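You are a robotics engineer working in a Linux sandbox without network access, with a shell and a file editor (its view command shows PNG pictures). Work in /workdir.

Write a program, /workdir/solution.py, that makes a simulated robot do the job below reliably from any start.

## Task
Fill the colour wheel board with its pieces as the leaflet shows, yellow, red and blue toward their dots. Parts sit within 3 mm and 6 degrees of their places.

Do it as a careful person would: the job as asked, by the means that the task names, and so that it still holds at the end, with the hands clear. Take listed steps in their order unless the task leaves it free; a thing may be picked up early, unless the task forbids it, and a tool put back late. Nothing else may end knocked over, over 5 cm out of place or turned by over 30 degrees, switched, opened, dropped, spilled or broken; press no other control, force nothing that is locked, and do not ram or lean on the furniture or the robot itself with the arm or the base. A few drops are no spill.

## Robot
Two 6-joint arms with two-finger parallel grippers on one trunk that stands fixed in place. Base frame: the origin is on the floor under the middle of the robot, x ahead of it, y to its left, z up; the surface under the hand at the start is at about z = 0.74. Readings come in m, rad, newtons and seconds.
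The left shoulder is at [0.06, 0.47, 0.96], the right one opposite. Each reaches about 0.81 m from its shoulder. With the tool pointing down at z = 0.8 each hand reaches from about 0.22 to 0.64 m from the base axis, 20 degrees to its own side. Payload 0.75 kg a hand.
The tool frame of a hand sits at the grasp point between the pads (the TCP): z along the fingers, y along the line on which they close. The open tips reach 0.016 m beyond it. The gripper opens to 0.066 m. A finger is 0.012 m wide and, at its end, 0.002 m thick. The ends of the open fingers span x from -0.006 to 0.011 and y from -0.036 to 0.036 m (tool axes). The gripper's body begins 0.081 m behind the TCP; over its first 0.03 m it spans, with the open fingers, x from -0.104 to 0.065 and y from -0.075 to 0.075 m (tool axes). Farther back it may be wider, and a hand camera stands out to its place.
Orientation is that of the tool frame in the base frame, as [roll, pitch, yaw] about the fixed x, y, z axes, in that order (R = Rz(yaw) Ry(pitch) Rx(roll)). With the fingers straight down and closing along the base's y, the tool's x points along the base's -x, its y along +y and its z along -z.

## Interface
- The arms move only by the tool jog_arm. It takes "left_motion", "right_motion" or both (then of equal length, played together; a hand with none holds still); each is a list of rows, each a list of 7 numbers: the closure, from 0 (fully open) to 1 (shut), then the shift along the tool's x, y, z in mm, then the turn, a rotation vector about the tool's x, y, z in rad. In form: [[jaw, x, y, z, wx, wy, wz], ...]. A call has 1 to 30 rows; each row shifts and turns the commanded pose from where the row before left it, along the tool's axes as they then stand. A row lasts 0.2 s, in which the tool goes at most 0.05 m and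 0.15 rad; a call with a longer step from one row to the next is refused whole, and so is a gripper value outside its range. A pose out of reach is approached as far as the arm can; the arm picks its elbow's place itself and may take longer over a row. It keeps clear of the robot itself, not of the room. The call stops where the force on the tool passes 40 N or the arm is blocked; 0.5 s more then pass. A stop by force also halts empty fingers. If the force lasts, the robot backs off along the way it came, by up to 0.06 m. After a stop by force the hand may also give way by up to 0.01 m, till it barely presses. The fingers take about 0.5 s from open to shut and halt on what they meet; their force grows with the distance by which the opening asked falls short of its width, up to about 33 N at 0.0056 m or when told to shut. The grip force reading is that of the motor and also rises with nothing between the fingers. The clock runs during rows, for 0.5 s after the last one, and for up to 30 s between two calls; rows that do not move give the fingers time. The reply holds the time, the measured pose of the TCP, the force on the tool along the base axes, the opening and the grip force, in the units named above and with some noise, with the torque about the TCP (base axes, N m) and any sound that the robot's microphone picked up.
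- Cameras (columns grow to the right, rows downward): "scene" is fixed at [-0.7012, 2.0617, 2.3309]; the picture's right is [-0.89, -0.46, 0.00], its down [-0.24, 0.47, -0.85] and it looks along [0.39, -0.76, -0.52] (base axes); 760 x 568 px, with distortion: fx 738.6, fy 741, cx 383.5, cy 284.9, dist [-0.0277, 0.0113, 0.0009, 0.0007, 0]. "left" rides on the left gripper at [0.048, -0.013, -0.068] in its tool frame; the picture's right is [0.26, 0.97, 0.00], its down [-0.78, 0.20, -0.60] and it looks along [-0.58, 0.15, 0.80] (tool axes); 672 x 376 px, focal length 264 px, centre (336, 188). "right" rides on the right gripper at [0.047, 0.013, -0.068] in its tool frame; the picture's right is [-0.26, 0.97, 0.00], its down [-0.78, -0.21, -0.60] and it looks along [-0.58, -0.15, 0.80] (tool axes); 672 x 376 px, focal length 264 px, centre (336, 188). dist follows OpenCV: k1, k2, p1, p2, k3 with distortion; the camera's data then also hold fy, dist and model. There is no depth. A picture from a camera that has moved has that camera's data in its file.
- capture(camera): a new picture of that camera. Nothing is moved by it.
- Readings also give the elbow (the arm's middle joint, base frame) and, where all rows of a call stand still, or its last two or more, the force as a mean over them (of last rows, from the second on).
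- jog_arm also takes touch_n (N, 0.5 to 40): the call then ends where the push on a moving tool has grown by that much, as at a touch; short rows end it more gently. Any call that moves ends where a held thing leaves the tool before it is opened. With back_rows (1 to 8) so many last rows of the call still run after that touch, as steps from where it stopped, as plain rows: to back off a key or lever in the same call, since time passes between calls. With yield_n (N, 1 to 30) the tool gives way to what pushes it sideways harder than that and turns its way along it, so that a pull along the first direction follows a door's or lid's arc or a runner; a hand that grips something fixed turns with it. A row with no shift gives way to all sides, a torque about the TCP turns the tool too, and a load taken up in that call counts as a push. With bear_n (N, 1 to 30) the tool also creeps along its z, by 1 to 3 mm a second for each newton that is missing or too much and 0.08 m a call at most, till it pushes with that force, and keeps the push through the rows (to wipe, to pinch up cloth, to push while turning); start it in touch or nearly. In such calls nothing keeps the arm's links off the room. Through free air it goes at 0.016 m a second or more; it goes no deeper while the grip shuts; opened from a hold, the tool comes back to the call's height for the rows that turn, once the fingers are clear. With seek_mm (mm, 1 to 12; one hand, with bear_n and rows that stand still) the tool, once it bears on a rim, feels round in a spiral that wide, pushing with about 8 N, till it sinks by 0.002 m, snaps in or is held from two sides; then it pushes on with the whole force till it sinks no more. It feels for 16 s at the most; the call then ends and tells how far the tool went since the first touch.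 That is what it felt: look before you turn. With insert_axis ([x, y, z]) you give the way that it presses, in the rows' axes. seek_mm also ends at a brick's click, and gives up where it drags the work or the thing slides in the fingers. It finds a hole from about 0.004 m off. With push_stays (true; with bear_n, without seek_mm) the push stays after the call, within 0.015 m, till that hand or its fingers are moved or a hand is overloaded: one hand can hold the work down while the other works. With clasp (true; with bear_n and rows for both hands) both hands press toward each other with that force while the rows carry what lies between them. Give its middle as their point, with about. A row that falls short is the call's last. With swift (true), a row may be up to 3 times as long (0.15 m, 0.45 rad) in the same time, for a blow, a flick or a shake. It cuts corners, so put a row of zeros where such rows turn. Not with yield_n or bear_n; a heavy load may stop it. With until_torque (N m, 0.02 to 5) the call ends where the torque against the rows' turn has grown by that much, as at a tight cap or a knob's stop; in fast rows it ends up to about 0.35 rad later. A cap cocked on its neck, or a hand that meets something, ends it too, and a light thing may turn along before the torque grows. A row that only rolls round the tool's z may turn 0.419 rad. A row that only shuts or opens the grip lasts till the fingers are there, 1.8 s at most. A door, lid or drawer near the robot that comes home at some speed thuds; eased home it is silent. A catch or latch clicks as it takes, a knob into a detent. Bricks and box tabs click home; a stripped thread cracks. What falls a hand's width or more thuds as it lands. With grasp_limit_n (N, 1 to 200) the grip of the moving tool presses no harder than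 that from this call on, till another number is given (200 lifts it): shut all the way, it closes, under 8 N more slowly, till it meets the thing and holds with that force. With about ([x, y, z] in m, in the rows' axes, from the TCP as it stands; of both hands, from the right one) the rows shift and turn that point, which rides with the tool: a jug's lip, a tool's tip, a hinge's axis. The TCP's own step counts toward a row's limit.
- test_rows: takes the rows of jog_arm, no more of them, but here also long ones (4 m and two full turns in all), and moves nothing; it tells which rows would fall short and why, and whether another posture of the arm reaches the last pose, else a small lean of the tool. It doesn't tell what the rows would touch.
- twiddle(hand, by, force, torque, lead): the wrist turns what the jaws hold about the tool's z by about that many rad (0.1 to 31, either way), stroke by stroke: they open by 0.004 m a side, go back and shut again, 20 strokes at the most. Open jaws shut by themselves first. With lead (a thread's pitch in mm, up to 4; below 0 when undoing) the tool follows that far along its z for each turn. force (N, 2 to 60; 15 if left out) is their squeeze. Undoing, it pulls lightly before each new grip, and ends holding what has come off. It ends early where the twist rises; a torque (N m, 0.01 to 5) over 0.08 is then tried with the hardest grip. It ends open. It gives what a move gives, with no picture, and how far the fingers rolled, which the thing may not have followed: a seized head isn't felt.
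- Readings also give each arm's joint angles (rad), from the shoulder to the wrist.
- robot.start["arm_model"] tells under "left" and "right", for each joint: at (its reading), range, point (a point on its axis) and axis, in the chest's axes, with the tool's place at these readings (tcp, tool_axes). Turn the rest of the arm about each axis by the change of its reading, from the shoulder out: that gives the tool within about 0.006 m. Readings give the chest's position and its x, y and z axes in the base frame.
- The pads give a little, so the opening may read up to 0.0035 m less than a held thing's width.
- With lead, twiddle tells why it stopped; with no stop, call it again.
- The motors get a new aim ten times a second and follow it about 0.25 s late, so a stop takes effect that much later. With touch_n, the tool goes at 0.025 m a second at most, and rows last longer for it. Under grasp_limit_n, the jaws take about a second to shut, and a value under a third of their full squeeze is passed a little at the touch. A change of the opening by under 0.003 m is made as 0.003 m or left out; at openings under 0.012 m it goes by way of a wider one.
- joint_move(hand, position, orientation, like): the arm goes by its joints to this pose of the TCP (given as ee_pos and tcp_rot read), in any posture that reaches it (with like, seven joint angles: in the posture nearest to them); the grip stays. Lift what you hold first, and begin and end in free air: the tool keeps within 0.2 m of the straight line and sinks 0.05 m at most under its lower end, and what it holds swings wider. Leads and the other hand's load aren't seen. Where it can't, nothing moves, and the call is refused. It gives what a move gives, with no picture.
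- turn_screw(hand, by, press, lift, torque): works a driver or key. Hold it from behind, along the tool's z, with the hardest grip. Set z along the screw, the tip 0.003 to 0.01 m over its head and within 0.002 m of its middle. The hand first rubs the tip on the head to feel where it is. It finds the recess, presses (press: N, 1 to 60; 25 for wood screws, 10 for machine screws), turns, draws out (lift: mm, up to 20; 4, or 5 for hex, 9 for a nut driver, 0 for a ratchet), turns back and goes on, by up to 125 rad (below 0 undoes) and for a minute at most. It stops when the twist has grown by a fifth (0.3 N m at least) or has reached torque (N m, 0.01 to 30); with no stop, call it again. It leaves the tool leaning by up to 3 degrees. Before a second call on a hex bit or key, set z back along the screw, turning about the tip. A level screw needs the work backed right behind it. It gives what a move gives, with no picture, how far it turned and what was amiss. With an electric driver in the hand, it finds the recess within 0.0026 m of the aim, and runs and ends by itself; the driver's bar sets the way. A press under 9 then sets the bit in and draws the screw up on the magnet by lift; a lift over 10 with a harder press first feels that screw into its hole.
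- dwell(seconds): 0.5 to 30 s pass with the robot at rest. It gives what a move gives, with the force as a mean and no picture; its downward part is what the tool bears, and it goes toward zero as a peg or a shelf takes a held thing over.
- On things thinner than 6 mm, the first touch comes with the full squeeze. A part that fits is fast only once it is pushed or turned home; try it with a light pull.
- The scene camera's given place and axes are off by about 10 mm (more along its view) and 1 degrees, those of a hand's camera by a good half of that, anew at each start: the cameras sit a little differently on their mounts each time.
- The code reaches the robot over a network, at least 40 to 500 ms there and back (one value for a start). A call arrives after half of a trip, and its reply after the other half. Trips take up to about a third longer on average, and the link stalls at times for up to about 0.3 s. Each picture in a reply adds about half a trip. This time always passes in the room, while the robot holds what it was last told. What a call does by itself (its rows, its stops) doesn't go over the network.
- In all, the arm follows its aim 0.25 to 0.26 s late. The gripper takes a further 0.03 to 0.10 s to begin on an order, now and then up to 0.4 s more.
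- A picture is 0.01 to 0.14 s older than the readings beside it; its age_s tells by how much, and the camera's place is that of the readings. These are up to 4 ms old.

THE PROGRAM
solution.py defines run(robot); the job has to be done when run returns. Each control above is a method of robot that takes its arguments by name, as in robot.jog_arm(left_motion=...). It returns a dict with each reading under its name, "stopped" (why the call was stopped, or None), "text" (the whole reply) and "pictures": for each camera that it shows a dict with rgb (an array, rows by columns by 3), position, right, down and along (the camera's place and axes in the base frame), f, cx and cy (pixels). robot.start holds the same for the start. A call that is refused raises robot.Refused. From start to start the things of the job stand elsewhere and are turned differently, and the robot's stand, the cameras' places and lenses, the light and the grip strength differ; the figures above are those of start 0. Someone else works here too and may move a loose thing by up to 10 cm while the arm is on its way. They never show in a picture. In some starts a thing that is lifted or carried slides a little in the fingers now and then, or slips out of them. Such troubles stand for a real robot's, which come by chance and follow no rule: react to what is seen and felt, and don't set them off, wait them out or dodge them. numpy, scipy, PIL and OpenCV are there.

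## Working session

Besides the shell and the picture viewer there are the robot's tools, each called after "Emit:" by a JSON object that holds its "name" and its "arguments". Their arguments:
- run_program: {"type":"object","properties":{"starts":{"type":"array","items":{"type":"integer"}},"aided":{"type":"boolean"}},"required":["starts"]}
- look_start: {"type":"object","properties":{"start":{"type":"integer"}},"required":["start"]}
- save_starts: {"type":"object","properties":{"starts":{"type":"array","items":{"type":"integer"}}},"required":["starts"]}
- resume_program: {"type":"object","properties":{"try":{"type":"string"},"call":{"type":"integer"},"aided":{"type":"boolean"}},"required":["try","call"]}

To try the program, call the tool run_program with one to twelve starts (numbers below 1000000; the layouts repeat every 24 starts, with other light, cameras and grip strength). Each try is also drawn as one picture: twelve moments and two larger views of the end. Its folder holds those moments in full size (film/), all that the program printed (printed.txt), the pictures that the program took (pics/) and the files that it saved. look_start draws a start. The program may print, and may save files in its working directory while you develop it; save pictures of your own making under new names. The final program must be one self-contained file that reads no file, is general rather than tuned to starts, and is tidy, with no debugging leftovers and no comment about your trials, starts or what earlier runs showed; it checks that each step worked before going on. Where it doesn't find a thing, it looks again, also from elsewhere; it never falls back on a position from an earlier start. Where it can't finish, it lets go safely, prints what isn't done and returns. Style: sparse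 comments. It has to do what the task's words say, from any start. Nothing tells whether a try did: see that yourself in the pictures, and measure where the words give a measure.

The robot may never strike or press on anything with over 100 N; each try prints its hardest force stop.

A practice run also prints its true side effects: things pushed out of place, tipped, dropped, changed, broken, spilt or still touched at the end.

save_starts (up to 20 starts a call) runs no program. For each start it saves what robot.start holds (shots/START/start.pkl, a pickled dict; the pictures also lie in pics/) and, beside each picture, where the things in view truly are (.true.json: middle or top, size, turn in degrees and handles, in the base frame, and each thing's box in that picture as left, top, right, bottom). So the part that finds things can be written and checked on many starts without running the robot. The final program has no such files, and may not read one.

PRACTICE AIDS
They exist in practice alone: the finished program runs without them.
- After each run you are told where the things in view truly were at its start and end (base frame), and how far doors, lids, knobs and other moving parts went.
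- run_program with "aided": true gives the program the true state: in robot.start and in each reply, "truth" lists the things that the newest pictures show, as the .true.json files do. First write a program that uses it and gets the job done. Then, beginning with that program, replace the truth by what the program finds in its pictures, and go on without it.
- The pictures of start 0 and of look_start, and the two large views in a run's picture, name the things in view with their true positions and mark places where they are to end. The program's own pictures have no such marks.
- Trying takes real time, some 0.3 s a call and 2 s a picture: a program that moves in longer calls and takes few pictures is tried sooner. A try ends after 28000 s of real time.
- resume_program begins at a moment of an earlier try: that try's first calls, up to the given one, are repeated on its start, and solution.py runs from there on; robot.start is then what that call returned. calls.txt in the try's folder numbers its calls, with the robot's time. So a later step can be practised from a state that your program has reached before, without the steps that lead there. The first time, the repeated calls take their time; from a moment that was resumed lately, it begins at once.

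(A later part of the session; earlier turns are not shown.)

```bash
cd /workdir && cat solution.py | sed -n 520,1150p
```

```text
    along = np.cross(across, UP)
    axes = np.array([across, along, np.cross(along, across)])
    motion = np.block([[axes, np.zeros((3, 3))], [np.cross(8 * MM * UP, axes), axes]])
    spread = motion * np.array([.15 * MM, MM, .7 * MM, .7 * DEG, .25 * DEG, 2 * DEG])[:, None]
    firmness = 2 * np.linalg.inv(spread.T @ spread)
    near = Sighting(kind, fit_piece(view, kind, start, mask, firmness, (12, 9, 6, 4, 3, 2.5, 2.5)), mask)
    if near.score > .65:
        return near
    paint = near.paint if likeness(near.paint, paint) > .4 else paint
    far = search_piece(view, kind, paint, mask, start, spread * np.array([1, 3, 4, 12, 2, 4])[:, None])
    cover = overlap(view, kind, paint_map(view, paint, mask), np.array([near.fit.pose, far.fit.pose]))
    return far if far.score > near.score + .2 and cover[1] > cover[0] + .35 else near


def fit_seated(view, kind, place, paint, mask):
    """The piece near this place as if flat in its pocket, as if lying any way, and how much more speaks for the first."""
    fits = [fit_piece(view, kind, place, mask, [MM, MM, .1 * MM, .1 * DEG, .1 * DEG, DEG], (8, 6, 4, 3, 2, 2), thick)
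            for thick in (THICK - POCKET, THICK)]
    sunk = Sighting(kind, max(fits, key=lambda f: f.score), mask)
    right = abs(np.angle(sunk.paint / paint)) < 30 * DEG
    free = search_piece(view, kind, sunk.paint if right and sunk.score > .2 else paint, mask, place @ shift(0, 0, 3 * MM),
                        np.diag([4 * MM] * 3 + [7 * DEG] * 3))
    pose = inv(place) @ free.fit.pose
    heights = apply(pose, lift(OUTLINE[kind]))[:, 2]
    # A level triangle can only be held up by the walls on its outer side.
    afloat = kind == 'triangle' and np.ptp(heights) < 3.5 * MM and pose[0, 3] < 1.5 * MM
    perched = heights.min() > -3 * MM and heights.max() > 4.5 * MM and not afloat
    proof = sunk.score * right - max(.4, perched * (free.score - .1))
    note('seated', None, proof, sunk.score, untwist(inv(place) @ sunk.fit.pose)[[0, 1, 5]] * (1e3, 1e3, 57), free.score, untwist(inv(place) @ free.fit.pose) * DEVS)  #DEV
    return sunk, free, proof


# ---------------------------------------------------------------- board

def pocket_edges():
    rows = []
    for k in range(12):
        middle = -30 * DEG * k
        for u in circle(middle + np.linspace(-12, 12, 13) * DEG):
            rows += [(*RING_OUT * u, *-u, k), (*RING_IN * u, *u, k)]
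        for side in (-1, 1):
            u = circle(middle + side * 15 * DEG)
            inward = side * np.array([u[1], -u[0]])
            rows += [(*r * u + WALL * inward, *inward, k) for r in np.linspace(.082, .106, 8)]
    for u in circle((30 + 60 * np.arange(6)) * DEG):
        rows += [(*HEXAGON_R * .866 * u + t * np.array([-u[1], u[0]]), *-u, 12) for t in np.linspace(-.032, .032, 20)]
    rows = np.array(rows)
    return lift(rows[:, :2]), lift(rows[:, 2:4]), rows[:, 4]


POCKET_EDGES = pocket_edges()


def board_model(view, pose, mask, placed):
    """Edges of the board near this pose: its rim, its empty pockets and the tops of the placed pieces."""
    wood, tops = mask.copy(), mask.copy()
    for name in placed:
        view.cover_piece(wood, pose @ placed[name].pose, name[1], 3)
        view.cover(tops, pose @ placed[name].pose, KNOB_HULL, 3)
    points, inward, _ = POCKET_EDGES
    out = lift(circle(np.arange(1, 360, 2) * DEG))
    out = out[out @ inv(pose)[:3, 3] < RIM_R]
    parts = [Edges(points, np.cross(UP, inward), inward, fall_of(view, view.lum, .05), wood),
             Edges(out * RIM_R, np.cross(UP, out), out, fall_of(view, view.warm, .05), wood)]
    for name, piece in placed.items():
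        at = pose @ piece.pose
        if view.sample(tops, view.project(at, TOP_POINTS[name[1]])).mean() > .2:
            paint = paint_of(top_of(view, at, name[1], tops)[0])
            for edges in piece_model(view, name[1], paint, tops, THICK - POCKET)(at)[:3]:
                edges.weight = .6 if name[1] == 'segment' else .1
                parts.append(edges.moved(piece.pose))
    return lambda _: parts


def search_board(view, guess, mask, reach=(.02, .02, .012)):
    """Fit of the empty board, whose place in the camera's frame is known only roughly."""
    model = board_model(view, guess, mask, {})
    points, _, normal = model(guess)[0].shown(view, guess)
    if len(points) < 80:
        return None
    points, normal = np.float32(apply(guess, points[::2])), normal[::2]
    slope = -(cv2.Sobel(view.lum, -1, 1, 0) + 1j * cv2.Sobel(view.lum, -1, 0, 1)) / 8
    moves = grid(*[span(r, d * MM) for r, d in zip(reach, (2, 2, 3))])
    shifts = np.float32(moves @ guess[:3, :3].T)[:, None]
    sector = np.round(np.arctan2(normal[:, 1], normal[:, 0]) * 8 / np.pi) % 16
    score = np.zeros(len(moves))
    for k in np.unique(sector):
        facing = np.clip((slope * np.exp(-1j * k * np.pi / 8)).real / (abs(slope) + 1e-6), 0, 1)
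        facing = np.float32(facing ** 4 * np.clip(abs(slope) / .05, 0, 1))
        facing = cv2.GaussianBlur(cv2.dilate(facing, np.ones((5, 5))), (0, 0), 1.5)
        score += view.sample((facing - facing[mask > .5].mean()) * mask, view.pixels(points[sector == k] + shifts)).sum(1)
    fits = []
    for _ in range(4):
        move = moves[score.argmax()]
        score[norm(moves - move, axis=1) < 7 * MM] = -np.inf
        fits.append(Fit(view, guess @ frame(pos=move), model, [.02] * 3 + [3 * DEG] * 3, (6, 4, 3, 2, 2)))
    return max(fits, key=lambda f: f.support)


# ---------------------------------------------------------------- arms

UPPER_ARM, FOREARM, HAND = np.array([.06, 0, .3]), .3, .2
HAND_DOWN = np.diag([-1., 1, -1])
JOINT_RANGE = np.array([(-2.5, -1.3, .55, -2.6, .3, -2.92), (2.5, 1.14, 2.9, 2.6, 2.08, 2.92)])
JOINT_RESERVE = np.array([.05, .075, .15, .05, .1, .05])
AIM_RANGE = np.array([(-3.03, -1.79, .27, -3.03, .05, -3.03), (3.03, 1.215, 3.08, 3.03, 2.19, 3.03)])
OPENING = 66 * MM
# A joint sags under the arm's weight and sticks short of its aim; SPRING is its stiffness in N m per rad.
SAG, STICK, LOAD_STICK = np.array([(0, 50, 25, 35, 35, 0), (2.5, 8, 7, 2.3, 3.5, 3), (0, 24, 0, 0, 0, 0)]) * 1e-3
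SPRING = np.array([43, 265, 227, 10, 37, 10])
# Force readings that are more than the joints' friction, in N.
HARD_PUSH_DOWN, HARD_PUSH = 17, 32
ASTRAY = .15
# How far an arm may differ from its model: joint zeros, sag, turn and shift of the camera, place of the shoulder.
DOUBT = np.array([.03] * 6 + [1e-4, .03, .03, .05, .05, 1e-4] + [.0004] * 3 + [.008] * 3 + [.002] * 3 + [.002] * 3)
SUBSETS = np.array(list(itertools.product((0, 1), repeat=6)))


def chain(q):
    """Tool pose from the shoulder, and the tool's speed and spin for each joint."""
    q = np.moveaxis(q, -1, 0)
    rots = list(itertools.accumulate((about(axis, a) for axis, a in zip((2, 1, 1, 2, 1, 2), q)), np.matmul))
    hand = HAND * rots[5][..., 2]
    fore = hand + FOREARM * rots[2][..., 2]
    whole = fore + rots[1] @ UPPER_ARM
    axes = np.stack([rot[..., axis] for rot, axis in zip(rots, (2, 1, 1, 2, 1, 2))], -2)
    return frame(rots[5], whole), np.cross(axes, np.stack([whole, whole, fore, hand, hand, hand], -2)), axes


def unchain(t):
    x, y, z = np.moveaxis(t[..., :3, 3] - HAND * t[..., :3, 2], -1, 0)
    upper, skew = norm(UPPER_ARM), np.arctan2(UPPER_ARM[0], UPPER_ARM[2])
    bend = np.arccos(np.clip((x * x + y * y + z * z - upper ** 2 - FOREARM ** 2) / (2 * upper * FOREARM), -1, 1))
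    waist = np.arctan2(y, x)
    rise = np.arctan2(np.hypot(x, y), z) - np.arctan2(FOREARM * np.sin(bend), upper + FOREARM * np.cos(bend))
    m = about(1, -rise - bend) @ about(2, -waist) @ t[..., :3, :3]
    return np.stack([waist, rise - skew, bend + skew, np.arctan2(m[..., 1, 2], m[..., 0, 2]),
                     np.arccos(np.clip(m[..., 2, 2], -1, 1)), np.arctan2(m[..., 2, 1], -m[..., 2, 0])], -1)


def room_of(q):
    return np.minimum(q - JOINT_RANGE[0], JOINT_RANGE[1] - q)


def lever(q):
    return chain(q)[1][..., 2]


def stick(q):
    return STICK + LOAD_STICK * abs(lever(q))


def aim_for(q, heading):
    """The aim at which the joints come to rest at q when they get there with this heading."""
    return q + SAG * lever(q) + heading * stick(q)


def rows_needed(poses, stride, swing):
    steps = untwist(inv(poses[:-1]) @ poses[1:])
    return np.maximum(norm(steps[:, :3], axis=1) / stride, norm(steps[:, 3:], axis=1) / swing)


class Setback(Exception):
    """A step did not work; the job looks again and goes on from what it sees."""


class Arm:
    """One arm: q is what its motors read, aim what they are told, tool(q) where the hand truly is."""

    def __init__(self, robot, hand):
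        self.robot, self.hand = robot, hand
        model, chest = robot.start['arm_model'][hand], np.array(robot.start['chest position'])
        self.shoulder = chest + model['point'][1]
        self.seat, self.white = nominal_mount(hand), np.ones(3, np.float32)
        self.assume(np.zeros(len(DOUBT)))
        self.read(robot.start)
        self.aim, self.heading, self.bias, self.opening = self.q, np.zeros(6), np.zeros(6), OPENING
        self.rest()

    def assume(self, errors):
        self.errors, self.offset, self.flex = errors, errors[:6], errors[6:12]
        self.mount = frame(pos=FINGERTIP) @ twist(errors[12:18]) @ frame(pos=-FINGERTIP) @ self.seat
        self.base = frame(pos=self.shoulder) @ twist(errors[18:])

    def read(self, reply):
        rot = Rotation.from_euler('xyz', reply[self.hand + '_tcp_rot']).as_matrix()
        self.q = unchain(frame(rot, reply[self.hand + '_ee_pos'] - self.shoulder))
        self.width, self.angles = reply[self.hand + '_grip_width'], reply[self.hand + '_joint angles']
        force = reply[self.hand + '_contact_force']
        self.pressing = force[2] > HARD_PUSH_DOWN or norm(force) > HARD_PUSH

    def tool(self, q=None):
        q = self.q if q is None else q
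        return self.base @ chain(q + self.offset + self.flex * lever(q))[0]

    def joints(self, tool):
        q = unchain(inv(self.base) @ tool) - self.offset
        return q - self.flex * lever(q - self.flex * lever(q))

    def look(self):
        return View(self.robot.capture(camera=self.hand)['pictures'][self.hand], self)

    def rest(self):
        """Aim the motors afresh at where the arm is, as rows only shift the aim."""
        aim = aim_for(self.q, 0)
        pose = chain(aim)[0]
        position, angles = self.shoulder + pose[:3, 3], Rotation.from_matrix(pose[:3, :3]).as_euler('xyz')
        try:
            self.read(self.robot.joint_move(hand=self.hand, position=position.tolist(), orientation=angles.tolist(),
                                            like=self.angles))
        except self.robot.Refused:
            return
        self.aim, self.heading = aim, np.zeros(6)

    def play(self, aims, opening=None):
        """Send these aims, one to a row, or to several where one would be too long."""
        self.opening = self.opening if opening is None else opening
        aims = np.vstack([self.aim, aims])
        aims = np.clip(aims, *AIM_RANGE)
        aims[0] = self.aim
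        while (parts := np.int32(rows_needed(chain(aims)[0], .049, .147)) + 1).max() > 1:
            aims = np.vstack([aims[0]] + [np.linspace(a, b, n + 1)[1:] for a, b, n in zip(aims, aims[1:], parts)])
        poses = chain(aims)[0]
        rows = untwist(inv(poses[:-1]) @ poses[1:]) * (1e3, 1e3, 1e3, 1, 1, 1)
        rows = np.c_[np.full(len(rows), 1 - self.opening / OPENING), rows]
        for chunk in np.array_split(np.arange(len(rows)), (len(rows) + 29) // 30):
            try:
                reply = self.robot.jog_arm(**{self.hand + '_motion': rows[chunk].tolist()})
            except self.robot.Refused as why:
                raise Setback(f'a move was refused: {why}')
            self.read(reply)
            self.aim = aims[chunk[-1] + 1]
            # A row that falls short ends the call as a stop does.
            if reply['stopped'] or 'out of reach' in reply['text'] or abs(self.slack()).max() > ASTRAY:
                self.aim = self.q
                self.rest()
                raise Setback(f'the {self.hand} arm was {reply["stopped"] or "held back on its way"}')

    def slack(self):
        """What the aim has beyond sag and friction."""
        return self.aim - aim_for(self.q, self.heading)

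    def lead(self, path, slack):
        """Aims that lead the joints along this path of readings."""
        at, aims = self.q, []
        for goal in path:
            moved = ((goal - at) * self.heading > 1e-9) | (abs(goal - at) > .002)
            self.heading, at = np.where(moved, np.sign(goal - at), self.heading), np.where(moved, goal, at)
            aims.append(aim_for(at, self.heading) + slack)
        return aims

    def follow(self, legs, opening=None):
        """Go along legs of (tool poses, longest row in m), slowing down at the end."""
        path, at = [], self.q
        for poses, stride in legs:
            leg = np.vstack([at, self.joints(poses)])
            length = np.r_[0, np.cumsum(rows_needed(chain(leg)[0], stride, min(.135, 8 * stride)) + 1e-6)]
            marks = np.linspace(0, length[-1], int(length[-1]) + 2)[1:]
            path += list(np.transpose([np.interp(marks, length, joint) for joint in leg.T]))
            at = path[-1]
        if len(path) > 1:
            path[-1:] = [path[-1] + share * (path[-2] - path[-1]) for share in (.3, .08, 0)]
        self.play(self.lead(path + [at], self.bias), opening)
        self.bias += .1 * np.clip(self.slack() - self.bias, -.01, .01)

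    def ease(self, goal):
        """Go to a pose close by, keeping whatever the aim pushes with."""
        path = self.joints(self.line(goal))
        self.play(self.lead(path[[1, 3, 5, 7, 7]], self.slack()))

    def line(self, goal, start=None):
        start = self.tool() if start is None else start
        return start @ twist(np.linspace(0, 1, 9)[1:, None] * untwist(inv(start) @ goal))

    def miss(self, goal):
        """How far the fingertips are from the goal, along and about the base's axes."""
        tool = self.tool()
        return np.r_[(apply(goal, FINGERTIP[None]) - apply(tool, FINGERTIP[None]))[0], untwist(goal @ inv(tool))[3:]]

    def slope(self):
        _, speed, spin = chain(self.q + self.offset)
        return np.c_[speed + np.cross(spin, self.tool()[:3, :3] @ FINGERTIP), spin].T

    def creep(self, miss, tolerance, force=np.zeros(3), rows=2):
        """A short move by those joints that do it most surely, ending with this extra force on the fingertips."""
        if norm(miss[:3]) > 35 * MM or norm(miss[3:]) > 20 * DEG:
            raise Setback('the hand is not where it should be')
        slope, miss = self.slope() / tolerance[:, None], miss / tolerance
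        slopes = slope * SUBSETS[:, None]
        steps = np.linalg.solve(slopes.mT @ slopes + np.eye(6) / .05 ** 2, slopes.mT @ miss[:, None])[..., 0]
        scatter = SUBSETS * (.001 + .15 * stick(self.q) * abs(np.sign(steps) - self.heading))
        cost = ((steps @ slope.T - miss) ** 2).sum(1) + (scatter ** 2 @ slope.T ** 2).sum(1)
< truncated lines 293-340 >
    spread += np.diag(np.square([.4 * MM] * 3 + [.2 * DEG if kind == 'board' else DEG] * 3))
    spread[:3, :3] += np.outer(sight, sight)
    return np.linalg.cholesky(np.linalg.inv(spread)).T


def calibrate(arms, things):
    """Adjust the arms' errors and the things' places till all pictures agree."""
    things = [thing for thing in things if thing.records]
    records = [(k, arms.index(arm), *rest) for k, thing in enumerate(things) for arm, *rest in thing.records]
    owner, side, readings, unseen, weights = map(np.array, zip(*records))
    heights = [thing.pose[2, 3] for thing in things]
    count = len(arms) * len(DOUBT)

    def misses(x):
        cameras = np.zeros_like(unseen)
        for k, (arm, errors) in enumerate(zip(arms, x[:count].reshape(len(arms), -1))):
            arm.assume(errors * DOUBT)
            cameras[side == k] = arm.tool(readings[side == k]) @ arm.mount
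        places = x[count:].reshape(-1, 3)
        poses = flat(np.c_[places[:, :2], heights], places[:, 2])
        for thing, pose in zip(things, poses):
            thing.pose = pose
        return (weights @ untwist(unseen @ inv(cameras) @ poses[owner])[..., None])[..., 0]

    x = np.concatenate([arm.errors / DOUBT for arm in arms] + [(*t.pose[:2, 3], yaw_of(t.pose)) for t in things])
    prior = np.r_[np.ones(count), np.zeros(len(x) - count)]
    for _ in range(4):
        miss = misses(x)
        slope = np.stack([(misses(x + 1e-6 * e) - miss) / 1e-6 for e in np.eye(len(x))], -1)
        size = norm(miss, axis=1)
        trust = 1 / (1 + (size / max(4, 2 * np.median(size))) ** 2)
        x -= np.linalg.solve(np.einsum('n,nij,nik->jk', trust, slope, slope, optimize=True) + np.diag(prior + 1e-3),
                             np.einsum('n,nij,ni->j', trust, slope, miss) + prior * x)
        if abs(misses(x) - miss).max() < .5:
            break


def rough_board(views):
    """Middle of the wood-coloured disc in these pictures."""
    xs, ys = .5 + span(.35, .004), span(.4, .004)
    cells = lift(grid(xs, ys), TABLE_Z + BOARD_H).reshape(len(xs), len(ys), 3)
    radius = np.hypot(*np.mgrid[-40:41, -40:41]) * .004
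    disc = np.float32(radius < RIM_R - .004) - (abs(radius - RIM_R - .02) < .014)
    score = 0
    for view in views:
        uv = view.project(inv(view.pose), cells)
        known, warm, rgb = (view.sample(image, uv) for image in (view.free(), view.warm, view.im))
        red, green = rgb[..., 0], rgb[..., 1]
        wood = (warm > .1) & (warm < .6) & (green > .65 * red) & (green < 1.03 * red) & (red > 100)
        score = score + cv2.filter2D(np.float32((2. * wood - 1) * known), -1, disc, borderType=cv2.BORDER_CONSTANT)
    return cells.reshape(-1, 3)[score.argmax()]


def dots_turn(fits):
    """Turn of the board's frame, in sixths, that brings the yellow, red and blue dots to their places."""
    score = np.zeros(6)
    for fit in fits:
        view, free = fit.view, fit.view.free()
        for k, colour in itertools.product(range(6), ('yellow', 'red', 'blue')):
            middle = DOT_R * circle(60 * DEG * k + yaw_of(seat((colour, 'kite'))))
            uv = view.project(fit.pose, lift(middle + grid(*[span(2 * MM, MM)] * 2)))
            chroma = chroma_of(view.sample(view.im, uv)) * view.sample(free, uv)
            score[k] += (np.clip(abs(chroma) - .3, 0, 1) * (hue_gap(np.angle(chroma) / DEG, HUE[colour]) < 14)).mean()
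    return score.argmax() if score.max() > 0 else None


def hue_gap(a, b):
    return abs(wrap((a - b) * DEG)) / DEG


def gather(sightings):
    """The pieces that these sightings show, each with its paint, its hue and the weight of its evidence."""
    groups, pieces = [], []
    for sighting in sorted(sightings, key=lambda s: -s.weight):
        pose = level(sighting.fit, PIECE_Z)
        for first, members in groups:
            if apart(first, pose) < .022:
                members.append(sighting)
                break
        else:
            groups.append((pose, [sighting]))
    for _, members in groups:
        kind = max(OUTLINE, key=lambda k: sum(s.weight for s in members if s.kind == k))
        members = [s for s in members if s.kind == kind and s.weight > .03]
        if sum(s.weight for s in members) > .25:
            pose = level(members[0].fit, PIECE_Z)
            piece = Thing(kind, pose, [s.fit for s in members if s.weight > .25
                                       and abs(wrap(yaw_of(s.fit.world) - yaw_of(pose))) < 15 * DEG])
            piece.hue = np.angle(sum(s.weight * abs(s.paint) ** 2 * np.exp(1j * s.hue * DEG) for s in members)) / DEG
            piece.paint, piece.weight = members[0].paint, sum(s.weight for s in members)
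            pieces.append(piece)
    return pieces


def name_pieces(pieces, hues, wanted=None):
    """Give the names of these hues to the pieces whose shapes and hues suit them best."""
    names = list(hues)
    cost = [[(hue_gap(p.hue, hues[name]) / 6) ** 2 + 99 * (p.kind != name[1]) - 4 * min(p.weight, 1.5) for p in pieces]
            + [12 if name == wanted else 4] * len(names) for name in names]
    return {names[i]: pieces[j] for i, j in zip(*linear_sum_assignment(cost)) if j < len(pieces)} if names else {}


class Relief:
    """The heights of what stands on the table and the robot's own stand, widened by a margin."""
    CELL, CORNER = 3 * MM, np.array([-.3, -1.2])

    def __init__(self, board, pieces, leaflet):
        self.heights = np.full((500, 800), TABLE_Z, np.float32)
        self.fill(board, BOARD_HULL)
        for piece in sorted(pieces, key=lambda p: p.pose[2, 3]):
            self.fill(piece.pose, lift(OUTLINE[piece.kind]))
        for piece in pieces:
            self.fill(piece.pose, KNOB_HULL)
        self.heights = cv2.dilate(self.heights, cv2.getStructuringElement(cv2.MORPH_ELLIPSE, (5, 5)))
        self.leaflet = leaflet

    def fill(self, pose, hull):
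        points = apply(pose, hull)
        cells = cv2.convexHull(np.int32((points[:, :2] - self.CORNER)[:, ::-1] / self.CELL * 8))
        cv2.fillConvexPoly(self.heights, cells, float(points[:, 2].max()), cv2.LINE_8, 3)

    def under(self, points):
        cells = np.clip(np.int32((points[..., :2] - self.CORNER) / self.CELL + .5), 0, np.subtract(self.heights.shape, 1))
        return self.heights[cells[..., 0], cells[..., 1]]

    def clearance(self, points):
        stand = np.maximum(points[..., 0] - STAND_FRONT, points[..., 2] - STAND_TOP)
        return np.min([points[..., 2] - self.under(points), self.leaflet.distance(points) - .008, stand], 0).min(-1)


class Leaflet:
    """The leaflet leans back over its base; its frame lies in the middle of its foot line, x toward the back."""
    LEAN, WIDTH, LENGTH = 30 * DEG, .42, .305
    RISE, FACE = np.array([np.sin(LEAN), 0, np.cos(LEAN)]), np.array([-np.cos(LEAN), 0, np.sin(LEAN)])
    TOP = LENGTH * RISE

    def __init__(self, board, margin=0.):
        """Till the leaflet is located, a wide strip behind the board counts as taken up by it."""
        self.pose = flat(board.pose[:3, 3] + (RIM_R + .014 - margin, -.015, -BOARD_H), 0)
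        self.half = self.WIDTH / 2 + .06 + margin / 2

    @property
    def hull(self):
        return np.array([(x, y, z) for x, z in ((0, 0), self.TOP[::2], (self.TOP[0], 0)) for y in (-self.half, self.half)])

    def distance(self, points):
        points = apply(inv(self.pose), points)
        return np.max([points @ self.FACE, points[..., 2] - self.TOP[2], abs(points[..., 1]) - self.half], 0)

    def locate(self, views):
        """Place the leaflet by its eight printed wheels. False if these pictures do not show them."""
        moves = grid(span(.025, .005), span(.1, .004), span(4 * DEG, 2 * DEG))
        poses = self.pose @ flat(lift(moves[:, :2]), moves[:, 2])
        wheels = grid((np.arange(4) - 1.5) * .1011, [.065, .194])[:, None]
        rings = [(wheels + r * RING[::2, :2]).reshape(-1, 2) @ [(0, 1, 0), self.RISE] for r in (.039, .049)]
        score, count = 0, 100
        for view in views:
            if inv(inv(view.pose) @ self.pose)[:3, 3] @ self.FACE > .12:
                colour = cv2.GaussianBlur(np.float32(np.clip(abs(chroma_of(view.im)) / .2, 0, 1)), (0, 0), 1.2)
                inner, outer = (view.project(inv(view.pose) @ poses, ring) for ring in rings)
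                known = view.sample(view.free(), inner)
                score += (known * (view.sample(colour, inner) - view.sample(colour, outer))).sum(1)
                count += known.sum(1)
        if np.max(score / count) < .15:
            return False
        self.pose, self.half = poses[np.argmax(score / count)], self.WIDTH / 2
        return True


# ---------------------------------------------------------------- planning

PINCH = np.array([2.3, 0, 11.5]) * MM
READY = 28 * MM
CARRY_Z = TABLE_Z + 75 * MM
SIGHT = np.array([-.28, 0, .96])
HAND_POINTS = np.array(
    [(x, s * y, z) for s in (-1, 1) for x, y, z in (
        (-4, 16, 12), (8, 16, 12), (-10, 24, -5), (12, 24, -5), (-16, 32, -22), (15, 32, -22), (-22, 40, -38),
        (19, 40, -38), (29, 40, -48), (28, 18, -45), (-30, 40, -60), (-15, 75, -81), (15, 75, -81), (-15, 55, -81),
        (15, 55, -81), (-20, 75, -110), (20, 75, -110), (56, 12, -62), (56, 35, -62), (66, 12, -78), (66, 35, -78),
        (70, 35, -110), (-95, 8, -85), (-95, 26, -85), (-70, 26, -82), (-45, 26, -81), (-104, 26, -110),
        (-104, 8, -110), (-70, 40, -150), (50, 40, -150), (-40, 45, -210), (40, 45, -210))]) * MM
YAWS = np.arange(36) * 10 * DEG
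TILTS = np.array([0, -10, 10, -18, 18, -25, 25, -31, 31, -36, 36, -40, 40, -43, -46, -49]) * DEG
TURNS = about(2, YAWS)[:, None] @ about(1, TILTS) @ HAND_DOWN
# Tool poses in a piece's frame that pinch its knob; the more the hand leans, the higher it takes it.
GRASPS = frame(TURNS, np.multiply.outer(3 + 5 * abs(np.sin(TILTS)) + 5 * np.cos(TILTS), UP) * MM) @ frame(pos=-PINCH)
LOOK_BACK = shift(-.015, 0, -.045)
# A piece goes in toe first: tipped, short of its place, and deep enough to be led there by the pocket's walls.
TOE = {kind: np.array([pick(OUTLINE[kind][:, 0]), 0, -THICK])
       for kind, pick in (('segment', min), ('kite', max), ('triangle', max))}


def tipped(kind, angle, short=0., height=0.):
    way = np.sign(TOE[kind][0])
    return frame(about(1, way * angle), TOE[kind] + (-way * short, 0, height)) @ frame(pos=-TOE[kind])


ENTRY = {kind: tipped(kind, 10 * DEG, short * MM, 2.3 * MM)
         for kind, short in (('segment', 6), ('kite', 3.5), ('triangle', 4))}
# At the edge of an arm's reach it is let go while its heel is still a little above the floor.
LANDINGS = {kind: np.array([tipped(kind, angle * DEG) for angle in (0, 3, 6)]) for kind in OUTLINE}


def grown(kind, margin):
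    """Points over a piece and this margin around it."""
    points = grid(span(.07, .007), span(.07, .007))
    return lift(points[depth_in(kind, points) > -margin])


def raised(pose, height):
    return shift(0, 0, height) @ pose


def at_carry_height(pose):
    return raised(pose, max(CARRY_Z - pose[2, 3], .02))


def strain(arm, tools, relief, leeway=1):
    """Cost of tool poses: near 0 where they are easy, over 20 where tight, over 100 where out of reach or blocked."""
    room, gap = room_of(arm.joints(tools)), relief.clearance(apply(tools, HAND_POINTS))
    cost = (np.clip(1 - room / (.1, .15, .45, .9, .35, .25), 0, 3) ** 2).sum(-1) + 2 * np.clip(1 - gap / .015, 0, 1) ** 2
    excess = np.maximum(-(room / JOINT_RESERVE).min(-1), (.002 - gap) / .005)
    return cost + np.where(excess > 0, 20 + 10 * excess, 0) + 100 * (excess > leeway)


def grasp_costs(arm, pose, relief):
    """Cost of each grasp on a piece at this pose, with the way to it and from it."""
    tools = pose @ GRASPS
    stages = (tools, tools @ LOOK_BACK, at_carry_height(pose) @ GRASPS)
    return np.max([strain(arm, stage, relief) for stage in stages], 0) + .5 * (TILTS / (25 * DEG)) ** 2


def landing_costs(arm, pocket, kind, grasps, relief):
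    return np.array([strain(arm, pocket @ landing @ grasps, relief) + 3 * k for k, landing in enumerate(LANDINGS[kind])])


def put_costs(arm, pocket, kind, relief):
    """Cost of each grasp for putting a piece into this pocket."""
    entry = pocket @ ENTRY[kind]
    stages = (at_carry_height(entry) @ GRASPS, entry @ GRASPS, pocket @ GRASPS @ LOOK_BACK)
    costs = [strain(arm, stage, relief) for stage in stages] + [landing_costs(arm, pocket, kind, GRASPS, relief).min(0)]
    return np.max(costs, 0) + (TILTS / (25 * DEG)) ** 2


def stance(arm, tool):
    x, y, _ = tool[:3, 3] - HAND * tool[:3, 2] - arm.shoulder
    yaw, tilt, side = Rotation.from_matrix(tool[:3, :3] @ HAND_DOWN).as_euler('ZYX')
    return np.array([np.arctan2(y, x), np.hypot(x, y), tool[2, 3], wrap(yaw - np.arctan2(y, x)), tilt, side])


def stance_tool(arm, stances):
    bearing, radius, z, yaw, tilt, side = np.moveaxis(stances, -1, 0)
    rot = about(2, bearing + yaw) @ about(1, tilt) @ about(0, side) @ HAND_DOWN
    xy = arm.shoulder[:2] + radius[..., None] * circle(bearing) + HAND * rot[..., :2, 2]
    return frame(rot, np.concatenate([xy, z[..., None]], -1))


def route(arm, start, goal, relief, load=np.zeros((0, 3))):
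    """Tool poses from start to goal, as low and level as the joints and the obstacles allow."""
    a, b = stance(arm, start), stance(arm, goal)
    s = np.linspace(0, 1, 41)[:, None]
    bump = np.sin(np.pi / 2 * np.clip(4 * np.minimum(s, 1 - s), 0, 1))
    detours = grid([0, -.04, .04, -.09, .09, -.16, .16], [0, .03, .08, .16], [0, 1])
    stances = np.tile(a + s * (b - a), (len(detours), 1, 1))
    stances[..., 1:3] += bump * detours[:, None, :2]
    stances[..., 4] *= 1 - bump[:, 0] * detours[:, 2:]
    tools = stance_tool(arm, stances)
    q = arm.joints(tools)
    room = room_of(q).min(-1)
    gap = relief.clearance(apply(tools, np.vstack([HAND_POINTS, load])))
    beyond = np.clip(np.minimum(room[:, [0, -1]].min(1), 0) - room.min(1), 0, None)
    close = np.clip(np.minimum(gap[:, [0, -1]].min(1)[:, None] + .015 * bump[:, 0], .02) - gap, 0, None).max(1)
    cost = (abs(detours) @ (3, 8, .8 if len(load) else .1) + .1 * abs(np.diff(q, axis=1)).sum((1, 2))
            + 60 * beyond + 200 * close)
    best = cost.argmin()
    if beyond[best] > .1 or gap[best].min() < min(gap[best, [0, -1]].min(), 0) - .003:
        raise Setback(f'no free way for the {arm.hand} arm')
    return tools[best, 1:]


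def vantage(arm, target, distance, yaw, relief):
    """Tool pose from which the camera sees the target above the fingers, from about that far and that side."""
    tools = frame(TURNS, target - TURNS @ (arm.mount[:3, 3] + distance * SIGHT))
    cost = (strain(arm, tools, relief) + 3 * wrap(YAWS - yaw)[:, None] ** 2 + 4 * (TILTS - .1) ** 2
            + np.clip(1 - relief.clearance(apply(tools, HAND_POINTS)) / .05, 0, 1) * 5)
    best = np.unravel_index(cost.argmin(), cost.shape)
    return tools[best], cost[best]


# ---------------------------------------------------------------- the job
```

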